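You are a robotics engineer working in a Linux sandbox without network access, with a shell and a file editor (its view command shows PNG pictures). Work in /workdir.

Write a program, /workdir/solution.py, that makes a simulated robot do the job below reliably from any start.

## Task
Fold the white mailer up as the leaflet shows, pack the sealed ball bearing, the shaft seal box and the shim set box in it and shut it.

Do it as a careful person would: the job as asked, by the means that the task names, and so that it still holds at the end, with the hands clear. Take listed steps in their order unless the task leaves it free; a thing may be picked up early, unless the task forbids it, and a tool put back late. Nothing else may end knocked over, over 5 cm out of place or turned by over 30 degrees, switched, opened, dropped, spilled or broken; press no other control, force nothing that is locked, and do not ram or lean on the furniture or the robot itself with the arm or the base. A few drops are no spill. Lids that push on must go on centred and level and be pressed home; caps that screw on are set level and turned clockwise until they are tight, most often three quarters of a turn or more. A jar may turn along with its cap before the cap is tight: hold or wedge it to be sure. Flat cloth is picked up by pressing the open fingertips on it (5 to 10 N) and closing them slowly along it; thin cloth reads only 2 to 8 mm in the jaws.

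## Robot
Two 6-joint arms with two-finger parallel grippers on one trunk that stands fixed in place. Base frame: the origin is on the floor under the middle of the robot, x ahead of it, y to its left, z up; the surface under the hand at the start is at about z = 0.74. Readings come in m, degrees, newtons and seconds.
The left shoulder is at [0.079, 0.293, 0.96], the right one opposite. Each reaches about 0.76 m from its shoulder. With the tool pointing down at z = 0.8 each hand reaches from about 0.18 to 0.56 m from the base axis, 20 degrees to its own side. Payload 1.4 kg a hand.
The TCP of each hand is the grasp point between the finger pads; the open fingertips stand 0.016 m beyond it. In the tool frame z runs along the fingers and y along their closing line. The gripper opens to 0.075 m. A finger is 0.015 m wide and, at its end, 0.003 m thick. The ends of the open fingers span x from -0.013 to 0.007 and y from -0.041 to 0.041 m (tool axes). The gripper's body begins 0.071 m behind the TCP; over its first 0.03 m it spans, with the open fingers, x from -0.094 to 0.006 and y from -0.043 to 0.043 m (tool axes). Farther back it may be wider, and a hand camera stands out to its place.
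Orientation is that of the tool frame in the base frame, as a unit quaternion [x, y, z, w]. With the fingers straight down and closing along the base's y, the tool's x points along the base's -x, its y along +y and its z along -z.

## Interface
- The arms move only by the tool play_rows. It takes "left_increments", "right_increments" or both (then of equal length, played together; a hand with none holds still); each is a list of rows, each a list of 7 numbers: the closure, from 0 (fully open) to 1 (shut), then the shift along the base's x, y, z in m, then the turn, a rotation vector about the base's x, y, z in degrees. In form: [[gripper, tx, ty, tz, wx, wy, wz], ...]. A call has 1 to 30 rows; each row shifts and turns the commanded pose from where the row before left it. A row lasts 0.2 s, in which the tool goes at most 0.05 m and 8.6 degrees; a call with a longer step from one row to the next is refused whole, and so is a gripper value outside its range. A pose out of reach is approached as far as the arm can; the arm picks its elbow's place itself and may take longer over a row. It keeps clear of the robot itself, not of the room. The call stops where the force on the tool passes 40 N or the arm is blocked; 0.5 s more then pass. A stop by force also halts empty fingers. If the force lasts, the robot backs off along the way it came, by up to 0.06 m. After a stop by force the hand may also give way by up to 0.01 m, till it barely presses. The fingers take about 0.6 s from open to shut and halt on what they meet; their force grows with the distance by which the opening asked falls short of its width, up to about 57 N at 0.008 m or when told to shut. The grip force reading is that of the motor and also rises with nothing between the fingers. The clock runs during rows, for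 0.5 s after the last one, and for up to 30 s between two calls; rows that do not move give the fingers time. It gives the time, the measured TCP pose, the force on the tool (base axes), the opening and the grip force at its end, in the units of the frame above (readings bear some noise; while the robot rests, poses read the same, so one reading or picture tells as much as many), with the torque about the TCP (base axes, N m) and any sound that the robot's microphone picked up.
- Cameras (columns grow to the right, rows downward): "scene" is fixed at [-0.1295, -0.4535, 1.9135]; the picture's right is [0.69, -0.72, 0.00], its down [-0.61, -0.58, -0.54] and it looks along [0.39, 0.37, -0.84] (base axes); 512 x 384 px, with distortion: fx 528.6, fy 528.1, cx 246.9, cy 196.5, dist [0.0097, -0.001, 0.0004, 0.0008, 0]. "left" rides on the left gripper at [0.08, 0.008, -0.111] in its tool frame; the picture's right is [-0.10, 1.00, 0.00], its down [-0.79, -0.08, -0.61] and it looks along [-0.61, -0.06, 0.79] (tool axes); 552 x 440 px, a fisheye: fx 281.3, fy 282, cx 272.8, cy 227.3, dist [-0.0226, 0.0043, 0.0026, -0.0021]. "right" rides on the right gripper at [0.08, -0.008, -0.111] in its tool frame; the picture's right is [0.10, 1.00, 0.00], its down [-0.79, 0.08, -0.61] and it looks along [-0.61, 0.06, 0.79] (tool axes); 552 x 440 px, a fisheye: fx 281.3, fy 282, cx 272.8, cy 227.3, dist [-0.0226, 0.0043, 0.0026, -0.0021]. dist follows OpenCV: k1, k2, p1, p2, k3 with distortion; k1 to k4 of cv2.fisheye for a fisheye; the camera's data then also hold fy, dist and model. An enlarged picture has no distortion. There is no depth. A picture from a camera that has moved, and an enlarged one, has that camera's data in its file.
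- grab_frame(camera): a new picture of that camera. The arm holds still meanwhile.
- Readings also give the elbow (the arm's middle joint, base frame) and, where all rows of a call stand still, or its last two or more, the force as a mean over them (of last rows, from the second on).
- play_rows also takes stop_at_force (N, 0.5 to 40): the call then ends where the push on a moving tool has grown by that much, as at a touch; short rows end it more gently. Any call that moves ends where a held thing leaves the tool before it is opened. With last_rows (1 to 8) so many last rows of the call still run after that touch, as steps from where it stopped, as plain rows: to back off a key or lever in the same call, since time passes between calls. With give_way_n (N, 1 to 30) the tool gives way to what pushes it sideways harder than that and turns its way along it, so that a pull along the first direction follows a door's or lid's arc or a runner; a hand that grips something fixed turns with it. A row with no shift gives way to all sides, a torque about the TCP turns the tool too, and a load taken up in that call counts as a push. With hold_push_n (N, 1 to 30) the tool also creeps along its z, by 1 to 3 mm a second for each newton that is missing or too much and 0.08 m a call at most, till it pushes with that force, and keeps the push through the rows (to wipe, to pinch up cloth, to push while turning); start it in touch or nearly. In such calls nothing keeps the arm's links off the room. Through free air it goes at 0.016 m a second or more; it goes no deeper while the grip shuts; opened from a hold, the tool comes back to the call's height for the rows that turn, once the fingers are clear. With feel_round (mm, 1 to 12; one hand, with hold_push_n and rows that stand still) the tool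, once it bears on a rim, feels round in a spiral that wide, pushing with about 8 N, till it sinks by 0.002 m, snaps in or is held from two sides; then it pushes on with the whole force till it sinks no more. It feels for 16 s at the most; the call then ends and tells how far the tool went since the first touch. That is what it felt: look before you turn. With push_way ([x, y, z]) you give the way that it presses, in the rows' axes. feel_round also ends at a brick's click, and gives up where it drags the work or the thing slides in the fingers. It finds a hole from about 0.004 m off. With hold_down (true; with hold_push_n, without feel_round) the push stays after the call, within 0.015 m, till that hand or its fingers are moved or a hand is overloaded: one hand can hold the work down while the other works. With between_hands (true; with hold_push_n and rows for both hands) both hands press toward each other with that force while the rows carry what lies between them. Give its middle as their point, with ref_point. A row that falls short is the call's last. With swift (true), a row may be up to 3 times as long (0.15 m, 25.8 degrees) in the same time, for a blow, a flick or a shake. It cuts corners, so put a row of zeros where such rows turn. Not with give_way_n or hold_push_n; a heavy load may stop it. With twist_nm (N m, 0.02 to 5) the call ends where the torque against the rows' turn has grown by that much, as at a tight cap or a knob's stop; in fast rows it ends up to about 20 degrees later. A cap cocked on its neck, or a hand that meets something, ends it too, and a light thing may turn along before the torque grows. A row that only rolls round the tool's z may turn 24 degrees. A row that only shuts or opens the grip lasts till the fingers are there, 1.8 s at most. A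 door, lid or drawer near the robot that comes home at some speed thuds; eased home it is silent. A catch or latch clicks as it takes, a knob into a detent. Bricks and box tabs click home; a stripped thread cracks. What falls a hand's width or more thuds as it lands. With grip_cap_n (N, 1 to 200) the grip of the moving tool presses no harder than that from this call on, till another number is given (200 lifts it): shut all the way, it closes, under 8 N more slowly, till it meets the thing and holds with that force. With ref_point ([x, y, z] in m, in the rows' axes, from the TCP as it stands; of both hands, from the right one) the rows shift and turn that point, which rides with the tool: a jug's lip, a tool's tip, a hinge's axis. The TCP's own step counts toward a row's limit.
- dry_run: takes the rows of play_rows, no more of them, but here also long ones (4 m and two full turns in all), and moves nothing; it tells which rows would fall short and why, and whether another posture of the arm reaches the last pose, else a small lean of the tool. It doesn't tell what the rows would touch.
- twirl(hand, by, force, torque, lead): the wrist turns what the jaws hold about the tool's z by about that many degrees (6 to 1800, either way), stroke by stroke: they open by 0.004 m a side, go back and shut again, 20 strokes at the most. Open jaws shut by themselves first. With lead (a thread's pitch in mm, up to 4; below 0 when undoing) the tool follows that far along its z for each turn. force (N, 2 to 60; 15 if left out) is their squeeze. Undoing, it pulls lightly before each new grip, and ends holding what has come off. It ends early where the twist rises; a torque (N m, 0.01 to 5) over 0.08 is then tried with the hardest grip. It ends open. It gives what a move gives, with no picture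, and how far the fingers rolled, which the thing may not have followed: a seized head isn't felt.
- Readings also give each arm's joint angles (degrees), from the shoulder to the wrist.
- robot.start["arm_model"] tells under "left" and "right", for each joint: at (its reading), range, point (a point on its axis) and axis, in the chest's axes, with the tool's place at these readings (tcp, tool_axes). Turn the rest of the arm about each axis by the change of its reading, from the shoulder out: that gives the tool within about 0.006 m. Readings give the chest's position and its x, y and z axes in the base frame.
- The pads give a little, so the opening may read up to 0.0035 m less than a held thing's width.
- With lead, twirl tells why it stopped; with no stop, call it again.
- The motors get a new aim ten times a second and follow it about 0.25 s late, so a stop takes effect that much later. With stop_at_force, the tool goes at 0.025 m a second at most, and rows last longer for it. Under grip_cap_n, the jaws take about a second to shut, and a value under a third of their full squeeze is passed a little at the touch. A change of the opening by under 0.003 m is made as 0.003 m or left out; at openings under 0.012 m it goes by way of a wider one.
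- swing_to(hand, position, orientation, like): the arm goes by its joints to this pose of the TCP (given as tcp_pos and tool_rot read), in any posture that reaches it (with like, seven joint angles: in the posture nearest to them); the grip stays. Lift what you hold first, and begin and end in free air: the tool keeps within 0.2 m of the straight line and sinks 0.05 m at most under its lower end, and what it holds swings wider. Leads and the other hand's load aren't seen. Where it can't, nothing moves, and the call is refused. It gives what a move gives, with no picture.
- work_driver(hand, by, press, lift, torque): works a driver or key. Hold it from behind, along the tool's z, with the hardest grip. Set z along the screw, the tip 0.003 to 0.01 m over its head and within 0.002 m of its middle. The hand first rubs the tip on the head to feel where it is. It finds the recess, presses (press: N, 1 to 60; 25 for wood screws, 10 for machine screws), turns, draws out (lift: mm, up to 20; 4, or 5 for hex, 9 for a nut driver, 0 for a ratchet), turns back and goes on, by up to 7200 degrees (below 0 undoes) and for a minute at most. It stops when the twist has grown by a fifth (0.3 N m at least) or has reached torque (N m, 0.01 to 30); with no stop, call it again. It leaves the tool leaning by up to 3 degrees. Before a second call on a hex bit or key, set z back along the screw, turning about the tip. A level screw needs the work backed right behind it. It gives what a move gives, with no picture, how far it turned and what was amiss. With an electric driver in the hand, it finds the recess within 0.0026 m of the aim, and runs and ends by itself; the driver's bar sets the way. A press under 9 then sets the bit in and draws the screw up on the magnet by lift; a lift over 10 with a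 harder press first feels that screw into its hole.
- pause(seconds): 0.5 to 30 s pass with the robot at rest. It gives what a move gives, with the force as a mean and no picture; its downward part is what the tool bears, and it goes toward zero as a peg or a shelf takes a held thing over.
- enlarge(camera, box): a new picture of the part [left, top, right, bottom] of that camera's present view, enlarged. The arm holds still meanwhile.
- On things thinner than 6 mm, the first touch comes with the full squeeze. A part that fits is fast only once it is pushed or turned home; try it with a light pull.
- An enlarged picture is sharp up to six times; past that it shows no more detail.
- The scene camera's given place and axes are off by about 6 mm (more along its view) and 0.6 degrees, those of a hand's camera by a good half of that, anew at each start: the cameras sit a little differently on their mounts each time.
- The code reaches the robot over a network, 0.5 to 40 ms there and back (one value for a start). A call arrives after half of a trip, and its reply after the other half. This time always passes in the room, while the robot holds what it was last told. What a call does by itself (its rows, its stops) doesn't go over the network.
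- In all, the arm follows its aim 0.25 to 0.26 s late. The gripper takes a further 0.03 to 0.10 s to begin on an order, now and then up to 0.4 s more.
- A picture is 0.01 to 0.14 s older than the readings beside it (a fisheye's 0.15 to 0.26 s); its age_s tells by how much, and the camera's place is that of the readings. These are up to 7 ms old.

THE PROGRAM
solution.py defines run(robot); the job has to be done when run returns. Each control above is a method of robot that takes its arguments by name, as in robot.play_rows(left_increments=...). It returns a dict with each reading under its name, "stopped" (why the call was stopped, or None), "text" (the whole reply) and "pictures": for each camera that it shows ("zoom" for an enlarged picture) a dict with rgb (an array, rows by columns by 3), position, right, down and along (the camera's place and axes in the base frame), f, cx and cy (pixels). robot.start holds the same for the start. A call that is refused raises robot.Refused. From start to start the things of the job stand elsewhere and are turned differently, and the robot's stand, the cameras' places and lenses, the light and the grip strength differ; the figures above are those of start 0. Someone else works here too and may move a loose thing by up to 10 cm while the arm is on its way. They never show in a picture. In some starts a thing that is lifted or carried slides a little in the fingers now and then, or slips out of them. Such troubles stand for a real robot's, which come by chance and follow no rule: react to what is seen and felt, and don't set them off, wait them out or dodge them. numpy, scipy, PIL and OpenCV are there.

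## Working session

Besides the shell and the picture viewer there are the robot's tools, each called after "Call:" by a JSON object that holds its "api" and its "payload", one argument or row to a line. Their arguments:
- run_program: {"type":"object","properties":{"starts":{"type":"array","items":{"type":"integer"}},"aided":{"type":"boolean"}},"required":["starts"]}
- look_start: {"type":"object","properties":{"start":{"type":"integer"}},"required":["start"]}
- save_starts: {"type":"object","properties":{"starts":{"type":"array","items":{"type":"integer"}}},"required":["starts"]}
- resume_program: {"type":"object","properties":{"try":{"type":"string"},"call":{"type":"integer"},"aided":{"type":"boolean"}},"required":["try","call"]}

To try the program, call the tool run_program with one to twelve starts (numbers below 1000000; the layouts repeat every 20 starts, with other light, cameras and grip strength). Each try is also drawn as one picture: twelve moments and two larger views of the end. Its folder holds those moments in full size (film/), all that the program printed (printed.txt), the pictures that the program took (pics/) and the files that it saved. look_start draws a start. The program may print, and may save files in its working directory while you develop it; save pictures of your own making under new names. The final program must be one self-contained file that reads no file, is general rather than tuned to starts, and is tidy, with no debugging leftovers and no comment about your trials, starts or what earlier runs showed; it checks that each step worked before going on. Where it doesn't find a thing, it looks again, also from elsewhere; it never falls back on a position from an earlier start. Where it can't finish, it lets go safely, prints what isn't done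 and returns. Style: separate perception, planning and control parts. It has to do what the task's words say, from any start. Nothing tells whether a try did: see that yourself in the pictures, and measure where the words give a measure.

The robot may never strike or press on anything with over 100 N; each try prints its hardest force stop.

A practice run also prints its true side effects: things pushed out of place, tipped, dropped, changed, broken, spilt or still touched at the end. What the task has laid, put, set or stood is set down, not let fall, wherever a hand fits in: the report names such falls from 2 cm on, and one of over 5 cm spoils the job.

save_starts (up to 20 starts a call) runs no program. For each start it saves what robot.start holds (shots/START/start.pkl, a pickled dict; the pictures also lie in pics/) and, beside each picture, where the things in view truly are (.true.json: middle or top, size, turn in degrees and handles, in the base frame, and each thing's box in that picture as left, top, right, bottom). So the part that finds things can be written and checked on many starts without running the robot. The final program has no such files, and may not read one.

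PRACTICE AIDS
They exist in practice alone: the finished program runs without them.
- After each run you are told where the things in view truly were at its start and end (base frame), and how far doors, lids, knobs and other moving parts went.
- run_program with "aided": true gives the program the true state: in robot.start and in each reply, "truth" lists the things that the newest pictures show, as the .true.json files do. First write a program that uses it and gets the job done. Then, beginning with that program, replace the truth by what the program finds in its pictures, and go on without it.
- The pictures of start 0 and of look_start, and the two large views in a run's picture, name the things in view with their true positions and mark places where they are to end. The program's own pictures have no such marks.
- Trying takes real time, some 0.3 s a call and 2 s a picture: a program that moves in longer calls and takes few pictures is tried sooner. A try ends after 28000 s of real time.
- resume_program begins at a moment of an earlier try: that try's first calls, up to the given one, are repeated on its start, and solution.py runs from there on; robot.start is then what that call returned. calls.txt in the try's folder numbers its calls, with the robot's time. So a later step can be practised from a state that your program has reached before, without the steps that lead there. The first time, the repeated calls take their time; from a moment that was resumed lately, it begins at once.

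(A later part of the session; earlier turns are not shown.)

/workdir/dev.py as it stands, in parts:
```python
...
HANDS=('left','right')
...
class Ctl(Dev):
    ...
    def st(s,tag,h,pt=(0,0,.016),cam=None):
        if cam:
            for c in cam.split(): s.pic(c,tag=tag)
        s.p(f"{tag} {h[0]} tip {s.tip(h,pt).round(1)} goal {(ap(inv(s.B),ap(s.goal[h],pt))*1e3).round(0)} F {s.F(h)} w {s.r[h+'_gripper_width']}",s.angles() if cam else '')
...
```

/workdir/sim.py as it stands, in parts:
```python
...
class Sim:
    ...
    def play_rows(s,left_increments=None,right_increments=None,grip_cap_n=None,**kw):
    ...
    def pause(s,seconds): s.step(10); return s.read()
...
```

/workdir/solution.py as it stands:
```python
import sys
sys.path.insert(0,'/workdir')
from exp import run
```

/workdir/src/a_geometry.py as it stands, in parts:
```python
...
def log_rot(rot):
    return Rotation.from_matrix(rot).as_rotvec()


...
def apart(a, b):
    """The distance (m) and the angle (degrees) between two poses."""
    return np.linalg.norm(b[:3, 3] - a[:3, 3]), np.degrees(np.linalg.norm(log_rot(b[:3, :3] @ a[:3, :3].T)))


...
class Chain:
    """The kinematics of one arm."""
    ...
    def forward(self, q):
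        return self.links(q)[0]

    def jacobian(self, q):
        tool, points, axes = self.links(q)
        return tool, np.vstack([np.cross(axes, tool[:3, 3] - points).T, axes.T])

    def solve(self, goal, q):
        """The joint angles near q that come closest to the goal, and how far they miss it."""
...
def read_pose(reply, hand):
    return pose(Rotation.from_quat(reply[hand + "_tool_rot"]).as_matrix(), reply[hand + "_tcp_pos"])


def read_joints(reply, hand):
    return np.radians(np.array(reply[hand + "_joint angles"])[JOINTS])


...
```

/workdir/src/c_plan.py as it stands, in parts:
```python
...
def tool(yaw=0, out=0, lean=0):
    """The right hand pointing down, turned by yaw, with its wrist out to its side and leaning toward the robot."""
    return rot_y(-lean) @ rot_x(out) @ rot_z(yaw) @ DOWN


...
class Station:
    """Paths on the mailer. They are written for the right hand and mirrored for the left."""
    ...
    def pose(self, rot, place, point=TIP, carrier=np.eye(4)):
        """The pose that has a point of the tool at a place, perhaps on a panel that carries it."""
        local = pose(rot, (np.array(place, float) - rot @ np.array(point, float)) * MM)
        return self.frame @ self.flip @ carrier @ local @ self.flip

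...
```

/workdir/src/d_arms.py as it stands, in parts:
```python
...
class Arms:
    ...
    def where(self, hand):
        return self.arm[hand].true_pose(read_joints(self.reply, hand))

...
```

View /workdir/start0/pics/000_scene.png

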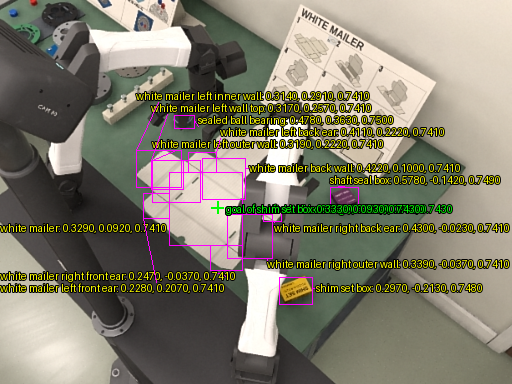

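```bash
cd /workdir && cat > tmp/ident.py <<'EOF'
import sys; sys.path.insert(0,'/workdir')
from lab import *
def run(robot):
    rng=np.random.default_rng(1); st=robot.start; log=[]; t0=time.time()
    C={h:Chain(st['arm_model'][h],np.array(st['chest position'])) for h in HANDS}
    cmd={h:read_pose(st,h) for h in HANDS}; qc={h:read_joints(st,h) for h in HANDS}
    def go(tg,n=1,still=0):
        while True:
            rows={};Q={};end={}; ok=True
            for h in HANDS:
                A=cmd[h]; rows[h]=[]; Q[h]=[]
                for i in range(n):
                    q=qc[h]+(tg[h]-qc[h])*(i+1)/n; B=C[h].forward(q); d,a=apart(A,B); ok&=d<.048 and a<8.4
                    rows[h].append([0.,*map(float,B[:3,3]-A[:3,3]),*map(float,np.degrees(log_rot(B[:3,:3]@A[:3,:3].T)))]); A=B; Q[h].append(q)
                rows[h]+=[[0.]*7]*still; Q[h]+=[q]*still; end[h]=A
            if ok: break
            n+=1
        r=robot.play_rows(left_increments=rows['left'],right_increments=rows['right']); cmd.update(end); qc.update(tg)
        log.append((Q,{k:v for k,v in r.items() if k not in('pictures','truth')}))
        if r['stopped'] or 'out of reach' in r['text']: print(len(log),r['stopped'],r['text'][-200:]); raise SystemExit
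    try:
        for rot,place in ((tool(0,0),[360,-190,880]),(tool(90,30),[420,-170,880]),(tool(0,10,20),[540,-170,880]),(tool(0,70,0),[480,-130,900])):
            cen={h:C[h].solve(Station(np.eye(4),h).pose(rot,place),qc[h])[0] for h in HANDS}; go(cen,4)
            for i in range(26):
                tg={}
                for h in HANDS:
                    lim=np.radians([5,5,5,10,10,10]); m=np.radians(rng.choice([0,.5,1,2,3,5,8],6)); s=rng.choice([-1,1],6)
                    s=np.where(abs(qc[h]+s*m-cen[h])>lim,-s,s); tg[h]=np.clip(qc[h]+s*m,cen[h]-lim,cen[h]+lim)
                go(tg,rng.choice([1,1,2,4]),rng.choice([0,0,0,2]))
                if i%3==0:
                    r=robot.pause(seconds=.5); log.append((None,{k:v for k,v in r.items() if k not in('pictures','truth')}))
    finally: pickle.dump(({k:v for k,v in st.items() if k!='pictures'},log),open('ident.pkl','wb')); print(t0,time.time())
EOF
cp tmp/ident.py solution.py
```

```text
(no output)
```

Call:
{"api": "run_program", "payload": {
  "starts": [11,5],
  "aided": true
}}

```text
start 11: the program ran to its end; ended at 165 s after 144 calls; force stops 0; side effects: none; picture: runs/022_start11/film.png
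truly, at the start (base frame, m): white mailer middle [0.331, -0.001, 0.741], turned -90.0 degrees; sealed ball bearing middle [0.477, 0.334, 0.75], turned -121.0 degrees; white mailer inside top [0.335, -0.001, 0.743], turned -90.0 degrees; shaft seal box middle [0.584, -0.193, 0.749], turned -78.0 degrees; shim set box middle [0.42, -0.291, 0.748], turned 17.0 degrees; white mailer right outer wall middle [0.331, -0.131, 0.741], turned to 0.0 degrees (shut 90.0, open 0.0); white mailer right wall top middle [0.331, -0.166, 0.741], turned to 0.0 degrees (shut 90.0, open 0.0); white mailer right front ear middle [0.239, -0.123, 0.741], turned to -0.0 degrees (shut 90.0, open 0.0); white mailer right inner wall middle [0.331, -0.2, 0.741], turned to 0.0 degrees (shut 90.0, open 0.0); white mailer right back ear middle [0.423, -0.123, 0.741], turned to 0.0 degrees (shut 90.0, open 0.0); white mailer left front ear middle [0.24, 0.122, 0.741], turned to -0.0 degrees (shut 90.0, open 0.0); white mailer front wall middle [0.238, -0.001, 0.741], turned to 0.0 degrees (shut 90.0, open 0.0); white mailer left outer wall middle [0.331, 0.129, 0.741], turned to 0.0 degrees (shut 90.0, open 0.0); white mailer left wall top middle [0.331, 0.164, 0.741], turned to 0.0 degrees (shut 90.0, open 0.0); white mailer back wall middle [0.424, -0.001, 0.741], turned to -0.0 degrees (shut 90.0, open 0.0); white mailer left inner wall middle [0.332, 0.198, 0.741], turned to 0.0 degrees (shut 90.0, open 0.0)
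truly, at the end (base frame, m): white mailer middle [0.331, -0.001, 0.741], turned -90.0 degrees; sealed ball bearing middle [0.477, 0.334, 0.75], turned -121.0 degrees; white mailer inside top [0.335, -0.001, 0.743], turned -90.0 degrees; shaft seal box middle [0.584, -0.193, 0.749], turned -78.0 degrees; shim set box middle [0.42, -0.291, 0.748], turned 17.0 degrees; white mailer left lid wing middle [0.517, 0.109, 0.741], turned to 0.0 degrees (shut 90.0, open 0.0); white mailer left back ear middle [0.423, 0.121, 0.741], turned to 0.0 degrees (shut 90.0, open 0.0); white mailer right lid wing middle [0.516, -0.112, 0.741], turned to 0.0 degrees (shut 90.0, open 0.0); white mailer lid middle [0.516, -0.001, 0.741], turned to -0.0 degrees (shut 90.0, open 0.0); white mailer back wall middle [0.424, -0.001, 0.741], turned to -0.0 degrees (shut 90.0, open 0.0); white mailer right back ear middle [0.423, -0.123, 0.741], turned to 0.0 degrees (shut 90.0, open 0.0); white mailer left outer wall middle [0.331, 0.129, 0.741], turned to 0.0 degrees (shut 90.0, open 0.0); white mailer left wall top middle [0.331, 0.164, 0.741], turned to 0.0 degrees (shut 90.0, open 0.0); white mailer left inner wall middle [0.332, 0.198, 0.741], turned to 0.0 degrees (shut 90.0, open 0.0); white mailer tuck flap middle [0.603, -0.001, 0.741], turned to -0.0 degrees (shut 90.0, open 0.0); white mailer right inner wall middle [0.331, -0.2, 0.741], turned to 0.0 degrees (shut 90.0, open 0.0)
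truly, parts that move: white mailer right outer wall turns from 90 (shut) to 0 (open) degrees: 0 at the start, 0 to 0 on the way, 0 at the end; white mailer right wall top turns from 90 (shut) to 0 (open) degrees: 0 at the start, 0 to 0 on the way, 0 at the end; white mailer right front ear turns from 90 (shut) to 0 (open) degrees: -0 at the start, -0 to -0 on the way, -0 at the end; white mailer right inner wall turns from 90 (shut) to 0 (open) degrees: 0 at the start, 0 to 0 on the way, 0 at the end; white mailer right back ear turns from 90 (shut) to 0 (open) degrees: 0 at the start, 0 to 0 on the way, 0 at the end; white mailer left front ear turns from 90 (shut) to 0 (open) degrees: -0 at the start, -0 to -0 on the way, -0 at the end; white mailer front wall turns from 90 (shut) to 0 (open) degrees: 0 at the start, 0 to 0 on the way, 0 at the end; white mailer left outer wall turns from 90 (shut) to 0 (open) degrees: 0 at the start, 0 to 0 on the way, 0 at the end
1798960774.1898046 1798960873.3908808

start 5: the program ran to its end; ended at 165 s after 144 calls; force stops 0; side effects: none; picture: runs/022_start5/film.png
truly, at the start (base frame, m): white mailer middle [0.351, -0.009, 0.741], turned -100.0 degrees; sealed ball bearing middle [0.501, 0.242, 0.75], turned 137.0 degrees; white mailer inside top [0.355, -0.01, 0.743], turned -100.0 degrees; shaft seal box middle [0.364, -0.31, 0.749], turned -55.0 degrees; shim set box middle [0.567, -0.254, 0.748], turned -25.0 degrees; white mailer left outer wall middle [0.375, 0.119, 0.741], turned to 0.0 degrees (shut 90.0, open 0.0); white mailer left front ear middle [0.283, 0.128, 0.741], turned to -0.0 degrees (shut 90.0, open 0.0); white mailer right inner wall middle [0.315, -0.205,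 0.741], turned to 0.0 degrees (shut 90.0, open 0.0); white mailer left wall top middle [0.381, 0.153, 0.741], turned to 0.0 degrees (shut 90.0, open 0.0); white mailer front wall middle [0.26, 0.008, 0.741], turned to 0.0 degrees (shut 90.0, open 0.0); white mailer right wall top middle [0.322, -0.171, 0.741], turned to 0.0 degrees (shut 90.0, open 0.0); white mailer left inner wall middle [0.387, 0.187, 0.741], turned to 0.0 degrees (shut 90.0, open 0.0); white mailer right back ear middle [0.419, -0.146, 0.741], turned to 0.0 degrees (shut 90.0, open 0.0); white mailer left back ear middle [0.464, 0.095, 0.741], turned to 0.0 degrees (shut 90.0, open 0.0); white mailer right outer wall middle [0.328, -0.137, 0.741], turned to 0.0 degrees (shut 90.0, open 0.0); white mailer back wall middle [0.443, -0.026, 0.741], turned to -0.0 degrees (shut 90.0, open 0.0)
truly, at the end (base frame, m): white mailer middle [0.351, -0.009, 0.741], turned -100.0 degrees; sealed ball bearing middle [0.501, 0.242, 0.75], turned 137.0 degrees; white mailer inside top [0.355, -0.01, 0.743], turned -100.0 degrees; shaft seal box middle [0.364, -0.31, 0.749], turned -55.0 degrees; shim set box middle [0.567, -0.254, 0.748], turned -25.0 degrees; white mailer left back ear middle [0.464, 0.095, 0.741], turned to 0.0 degrees (shut 90.0, open 0.0); white mailer right lid wing middle [0.514, -0.151, 0.741], turned to 0.0 degrees (shut 90.0, open 0.0); white mailer left outer wall middle [0.375, 0.119, 0.741], turned to 0.0 degrees (shut 90.0, open 0.0); white mailer left wall top middle [0.381, 0.153, 0.741], turned to 0.0 degrees (shut 90.0, open 0.0); white mailer left inner wall middle [0.387, 0.187, 0.741], turned to 0.0 degrees (shut 90.0, open 0.0); white mailer left lid wing middle [0.554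, 0.066, 0.741], turned to 0.0 degrees (shut 90.0, open 0.0); white mailer right back ear middle [0.419, -0.146, 0.741], turned to 0.0 degrees (shut 90.0, open 0.0); white mailer back wall middle [0.443, -0.026, 0.741], turned to -0.0 degrees (shut 90.0, open 0.0); white mailer lid middle [0.533, -0.043, 0.741], turned to -0.0 degrees (shut 90.0, open 0.0); white mailer left front ear middle [0.283, 0.128, 0.741], turned to -0.0 degrees (shut 90.0, open 0.0); white mailer tuck flap middle [0.619, -0.058, 0.741], turned to -0.0 degrees (shut 90.0, open 0.0)
truly, parts that move: white mailer left outer wall turns from 90 (shut) to 0 (open) degrees: 0 at the start, 0 to 0 on the way, 0 at the end; white mailer left front ear turns from 90 (shut) to 0 (open) degrees: -0 at the start, -0 to -0 on the way, -0 at the end; white mailer right inner wall turns from 90 (shut) to 0 (open) degrees: 0 at the start, 0 to 0 on the way, 0 at the end; white mailer left wall top turns from 90 (shut) to 0 (open) degrees: 0 at the start, 0 to 0 on the way, 0 at the end; white mailer front wall turns from 90 (shut) to 0 (open) degrees: 0 at the start, 0 to 0 on the way, 0 at the end; white mailer right wall top turns from 90 (shut) to 0 (open) degrees: 0 at the start, 0 to 0 on the way, 0 at the end; white mailer left inner wall turns from 90 (shut) to 0 (open) degrees: 0 at the start, 0 to 0 on the way, 0 at the end; white mailer right back ear turns from 90 (shut) to 0 (open) degrees: 0 at the start, 0 to 0 on the way, 0 at the end
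1798960774.1905758 1798960872.8542988
```

```bash
cd /workdir && cat > tmp/id2.py <<'EOF'
import sys; sys.path.insert(0,'/workdir')
from lab import *
np.set_printoptions(precision=1)
def load(run):
    st,log=pickle.load(open(f'/workdir/runs/{run}/ident.pkl','rb')); out={}
    for h in HANDS:
        C=Chain(st['arm_model'][h],np.array([0,0,.96])); D=[]; q0=read_joints(st,h); qc=q0
        for Q,r in log:
            q=read_joints(r,h); qn=qc if Q is None else Q[h][-1]; still=0 if Q is None else sum(np.allclose(x,qn) for x in Q[h])-1
            D.append(dict(q=np.degrees(q),dq=np.degrees(q-q0),dc=np.degrees(qn-qc),e=np.degrees(qn-q),tg=np.r_[0,C.sag(q)[1:]/SAG[1:]],n=0 if Q is None else len(Q[h])-still,still=still,F=np.r_[r[h+'_wrist_force'],r[h+'_wrist_torque']],J=C.jacobian(q)[1]))
            q0,qc=q,qn
        out[h]=D
    return out
if __name__=='__main__':
    W,H=330,230; im=np.full((4*H,6*W,3),255,np.uint8)
    for a,(run,h) in enumerate([(r,h) for r in('022_start11','022_start5') for h in HANDS]):
        D=load(run)[h]
        print(run,h,'pause drift',np.max([abs(d['dq']) for d in D if d['n']==0],0),np.mean([abs(d['dq']) for d in D if d['n']==0],0).round(2))
        for j in range(6):
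            f=lambda x,y:(int(j*W+W/2+np.clip(x,-9,9)*17),int(a*H+H/2-y*36))
            for y in range(-3,4): cv2.line(im,f(-9,y),f(9,y),(200,200,200) if y else (0,0,0))
            cv2.line(im,f(0,-3),f(0,3),(0,0,0))
            for i,d in enumerate(D): cv2.circle(im,f(d['dq'][j],d['e'][j]),2,[(255,0,0),(0,160,0),(0,0,255),(200,0,200)][i//36],-1)
    cv2.imwrite('/workdir/tmp/a.png',im[...,::-1])
EOF
python3 tmp/id2.py
```

```text
022_start11 left pause drift [0.1 0.3 0.2 1.6 1.1 1.0] [0.0 0.0 0.0 0.2 0.2 0.2]
022_start11 right pause drift [0.1 0.3 0.3 1.2 1.2 0.7] [0.0 0.0 0.0 0.2 0.1 0.1]
022_start5 left pause drift [0.1 0.3 0.2 1.2 0.9 1.0] [0.0 0.0 0.0 0.1 0.1 0.2]
022_start5 right pause drift [0.1 0.5 0.3 1.0 0.6 0.7] [0.0 0.1 0.0 0.1 0.1 0.1]
```

View /workdir/tmp/a.png

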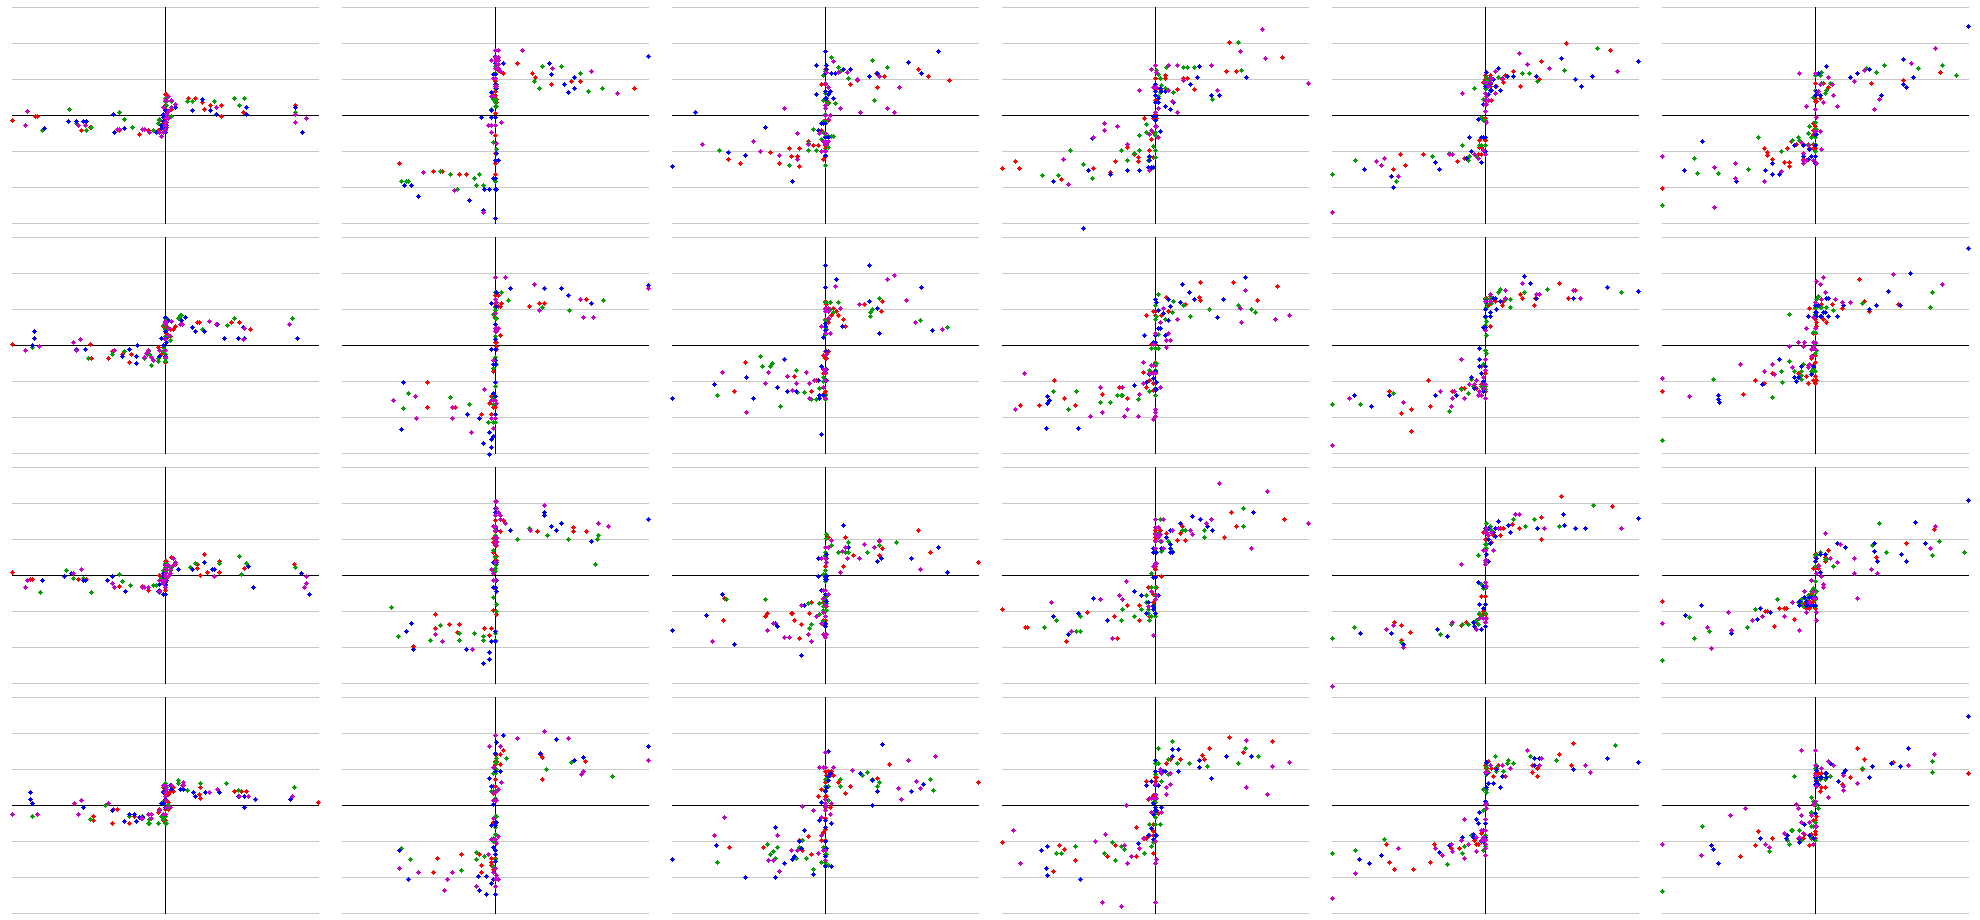

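```bash
cd /workdir && cat > tmp/id3.py <<'EOF'
from id2 import *
np.set_printoptions(precision=2)
for run in('022_start11','022_start5'):
  L=load(run)
  for h in HANDS:
    D=L[h]; R=np.full((len(D),6),np.nan); print(run,h)
    for j in range(6):
        idx=[i for i,d in enumerate(D) if abs(d['dq'][j])>.45 and d['n']]
        def row(d):
            s=np.sign(d['dq'][j]); w=.25 if d['still'] else 1
            return [s,s*abs(d['tg'][j]),1,d['tg'][j],w*d['dq'][j]/d['n']**.7]
        A=np.array([row(D[i]) for i in idx]); y=np.array([D[i]['e'][j] for i in idx]); reg=np.diag([0,.3,0,.3,0])
        x=np.linalg.lstsq(np.r_[A,reg],np.r_[y,np.zeros(5)],rcond=None)[0]; R[idx,j]=y-A@x
        print('  J',j+1,len(idx),x,'rms %.2f'%np.std(y-A@x),'tg',np.array([A[:,3].min(),A[:,3].max()]))
    for a,b in((1,2),(2,3),(1,3),(0,5),(0,4)):
        k=~np.isnan(R[:,a]+R[:,b]); print('   corr',a+1,b+1,'%.2f'%np.corrcoef(R[k,a],R[k,b])[0,1],end='')
    print()
D=load('022_start11')['right']
for d in D[1:30]: print(d['n'],d['still'],'dc',d['dc'][1:4].round(1),'dq',d['dq'][1:4].round(1),'e',d['e'][1:4],'tau/kp',np.degrees(d['J'].T@d['F']/STIFFNESS)[1:4])
EOF
cd tmp && python3 id3.py
```

```text
022_start11 left
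  J 1 65 [ 0.35 -0.00 -0.05  0.00 -0.06] rms 0.17 tg [0.00 0.00]
  J 2 52 [ 0.96  0.07 -0.26 -0.01 -0.09] rms 0.38 tg [ 7.65 11.87]
  J 3 69 [ 0.76 -0.00 -2.63  0.52  0.12] rms 0.51 tg [4.61 5.72]
  J 4 79 [ 0.64  0.23  0.15 -0.62  0.25] rms 0.41 tg [-0.13  0.65]
  J 5 66 [ 0.99 -0.19 -0.06  0.48  0.17] rms 0.35 tg [-0.05  0.45]
  J 6 75 [ 0.88 -0.34 -0.09  0.26  0.14] rms 0.41 tg [-0.03  0.00]
   corr 2 3 -0.24   corr 3 4 -0.24   corr 2 4 0.19   corr 1 6 0.38   corr 1 5 0.20
022_start11 right
  J 1 73 [ 0.49  0.00  0.14  0.00 -0.09] rms 0.15 tg [0.00 0.00]
  J 2 42 [ 0.74  0.08 -0.09 -0.01 -0.01] rms 0.35 tg [ 8.02 11.87]
  J 3 68 [ 0.44  0.14 -0.18  0.03 -0.05] rms 0.41 tg [4.40 5.64]
  J 4 75 [ 0.93  0.08 -0.34  0.58  0.21] rms 0.43 tg [-0.12  0.61]
  J 5 69 [ 1.20 -0.02 -0.02  0.30  0.15] rms 0.21 tg [-0.03  0.44]
  J 6 73 [ 0.83 -0.16  0.23 -1.67  0.13] rms 0.39 tg [-0.03  0.00]
   corr 2 3 -0.57   corr 3 4 -0.46   corr 2 4 0.28   corr 1 6 0.39   corr 1 5 0.18
022_start5 left
  J 1 68 [ 0.32  0.00 -0.03  0.00 -0.08] rms 0.17 tg [0.00 0.00]
  J 2 49 [ 0.52  0.11 -0.31  0.01 -0.06] rms 0.27 tg [ 7.65 11.82]
  J 3 65 [ 0.70  0.07 -0.08 -0.04 -0.06] rms 0.36 tg [4.61 5.70]
  J 4 76 [ 0.92  0.07  0.18 -0.26  0.17] rms 0.34 tg [-0.13  0.63]
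  J 5 61 [ 1.26 -0.18 -0.07  0.30  0.14] rms 0.27 tg [-0.05  0.44]
  J 6 81 [ 0.65 -0.24 -0.23  1.13  0.12] rms 0.32 tg [-0.03  0.00]
   corr 2 3 -0.41   corr 3 4 -0.35   corr 2 4 0.23   corr 1 6 0.35   corr 1 5 0.15
022_start5 right
  J 1 73 [ 0.45  0.00  0.04  0.00 -0.09] rms 0.14 tg [0.00 0.00]
  J 2 45 [ 0.21  0.14 -0.01 -0.02 -0.03] rms 0.30 tg [ 7.87 11.87]
  J 3 70 [ 0.82  0.02  0.62 -0.17  0.03] rms 0.40 tg [4.41 5.64]
  J 4 73 [ 0.96  0.10 -0.23  0.70  0.17] rms 0.50 tg [-0.13  0.62]
  J 5 76 [ 0.94  0.19 -0.05  0.20  0.15] rms 0.21 tg [-0.03  0.44]
  J 6 77 [ 0.69 -0.88  0.06 -0.67  0.12] rms 0.41 tg [-0.03  0.01]
   corr 2 3 -0.46   corr 3 4 -0.44   corr 2 4 0.23   corr 1 6 0.55   corr 1 5 0.18
4 0 dc [5.00 0.50 1.00] dq [ 5.00  0.70 -0.10] e [ 1.27  0.92 -0.58] tau/kp [-0.14 -0.14  0.06]
0 0 dc [0.00 0.00 0.00] dq [0.00 0.00 0.00] e [ 1.27  0.92 -0.58] tau/kp [-0.40 -0.35 -0.03]
1 0 dc [-0.50  0.00  5.00] dq [0.00 0.20 2.70] e [0.77 0.72 1.72] tau/kp [-0.17 -0.28 -1.17]
4 0 dc [-3.00 -2.00 -5.00] dq [-0.20 -0.10 -2.10] e [-2.03 -1.18 -1.18] tau/kp [ 0.44  0.15 -1.29]
4 2 dc [-2.00  3.00  2.00] dq [-2.30  1.10 -0.10] e [-1.73  0.72  0.92] tau/kp [-0.17 -0.55 -2.93]
0 0 dc [0.00 0.00 0.00] dq [0.00 0.00 0.00] e [-1.73  0.72  0.92] tau/kp [-0.06 -0.36 -2.31]
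2 2 dc [5.50 1.00 2.00] dq [2.60 1.20 1.80] e [1.17 0.52 1.12] tau/kp [-0.13 -0.15 -0.57]
2 2 dc [-2.00  1.00 -8.00] dq [-0.10  0.50 -5.90] e [-0.73  1.02 -0.98] tau/kp [-0.27 -0.53 -2.23]
3 0 dc [-5.00 -1.00  0.00] dq [-4.00  0.20 -0.20] e [-1.73 -0.18 -0.78] tau/kp [ 0.18 -0.04 -1.31]
0 0 dc [0.00 0.00 0.00] dq [0.00 0.00 0.00] e [-1.73 -0.18 -0.78] tau/kp [ 0.26  0.05 -1.14]
1 0 dc [ 3.00 -5.00 -1.00] dq [ 0.20 -4.70 -0.70] e [ 1.07 -0.48 -1.08] tau/kp [0.13 0.51 2.99]
2 0 dc [ 0.50 -1.00  0.00] dq [ 0.40 -0.50  0.00] e [ 1.17 -0.98 -1.08] tau/kp [0.16 0.64 3.75]
1 0 dc [-1.00 -0.50 -2.00] dq [ 0.10 -0.10 -1.60] e [ 0.07 -1.38 -1.48] tau/kp [0.24 0.40 1.62]
0 0 dc [0.00 0.00 0.00] dq [ 0.00  0.00 -0.70] e [ 0.07 -1.38 -0.78] tau/kp [0.15 0.38 1.95]
2 0 dc [3.00 1.00 8.00] dq [ 2.00 -0.10  6.00] e [ 1.07 -0.28  1.22] tau/kp [0.05 0.45 2.71]
4 0 dc [-0.50  0.00 -8.00] dq [ 0.30  0.10 -5.30] e [ 0.27 -0.38 -1.48] tau/kp [0.24 0.54 2.77]
4 0 dc [-3.00  5.00 -3.00] dq [-0.80  3.40 -3.10] e [-1.93  1.22 -1.38] tau/kp [-0.07 -0.64 -3.88]
0 0 dc [0.00 0.00 0.00] dq [ 0.00  0.00 -0.10] e [-1.93  1.22 -1.28] tau/kp [-0.14 -0.62 -3.28]
4 0 dc [2.00 0.00 0.00] dq [ 0.10  0.40 -0.30] e [-0.03  0.82 -0.98] tau/kp [-0.06 -0.22 -1.08]
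2 0 dc [-5.00 -0.50  3.00] dq [-4.00  0.00  0.70] e [-1.03  0.32  1.32] tau/kp [-0.27 -0.50 -2.23]
1 0 dc [ 1.00 -3.00  5.00] dq [ 0.10 -1.80  4.60] e [-0.13 -0.88  1.72] tau/kp [0.09 0.35 1.88]
0 0 dc [0.00 0.00 0.00] dq [ 0.00 -0.10  0.80] e [-0.13 -0.78  0.92] tau/kp [0.09 0.34 1.64]
2 0 dc [-2.00  5.00  3.00] dq [-0.20  3.30  2.70] e [-1.93  0.92  1.22] tau/kp [-0.30 -0.71 -3.40]
4 2 dc [0.00 0.00 0.00] dq [-0.30  0.00  0.40] e [-1.63  0.92  0.82] tau/kp [-0.21 -0.45 -1.94]
4 0 dc [ 0.00 -3.00 -1.00] dq [-0.20 -0.80 -0.20] e [-1.43 -1.28  0.02] tau/kp [ 0.16 -0.26 -2.65]
0 0 dc [0.00 0.00 0.00] dq [0.00 0.00 0.00] e [-1.43 -1.28  0.02] tau/kp [ 0.15  0.03 -0.62]
1 0 dc [ 3.00 -0.50 -0.50] dq [ 0.20 -0.30  0.00] e [ 1.37 -1.48 -0.48] tau/kp [-0.15  0.38  3.35]
2 0 dc [ 0.00  2.00 -8.00] dq [ 0.00  0.10 -6.80] e [ 1.37  0.42 -1.68] tau/kp [-0.30 -0.26  0.09]
2 2 dc [ 0.00 -7.00  2.00] dq [ 0.30 -5.30 -0.50] e [ 1.07 -1.28  0.82] tau/kp [0.09 0.33 1.83]
```

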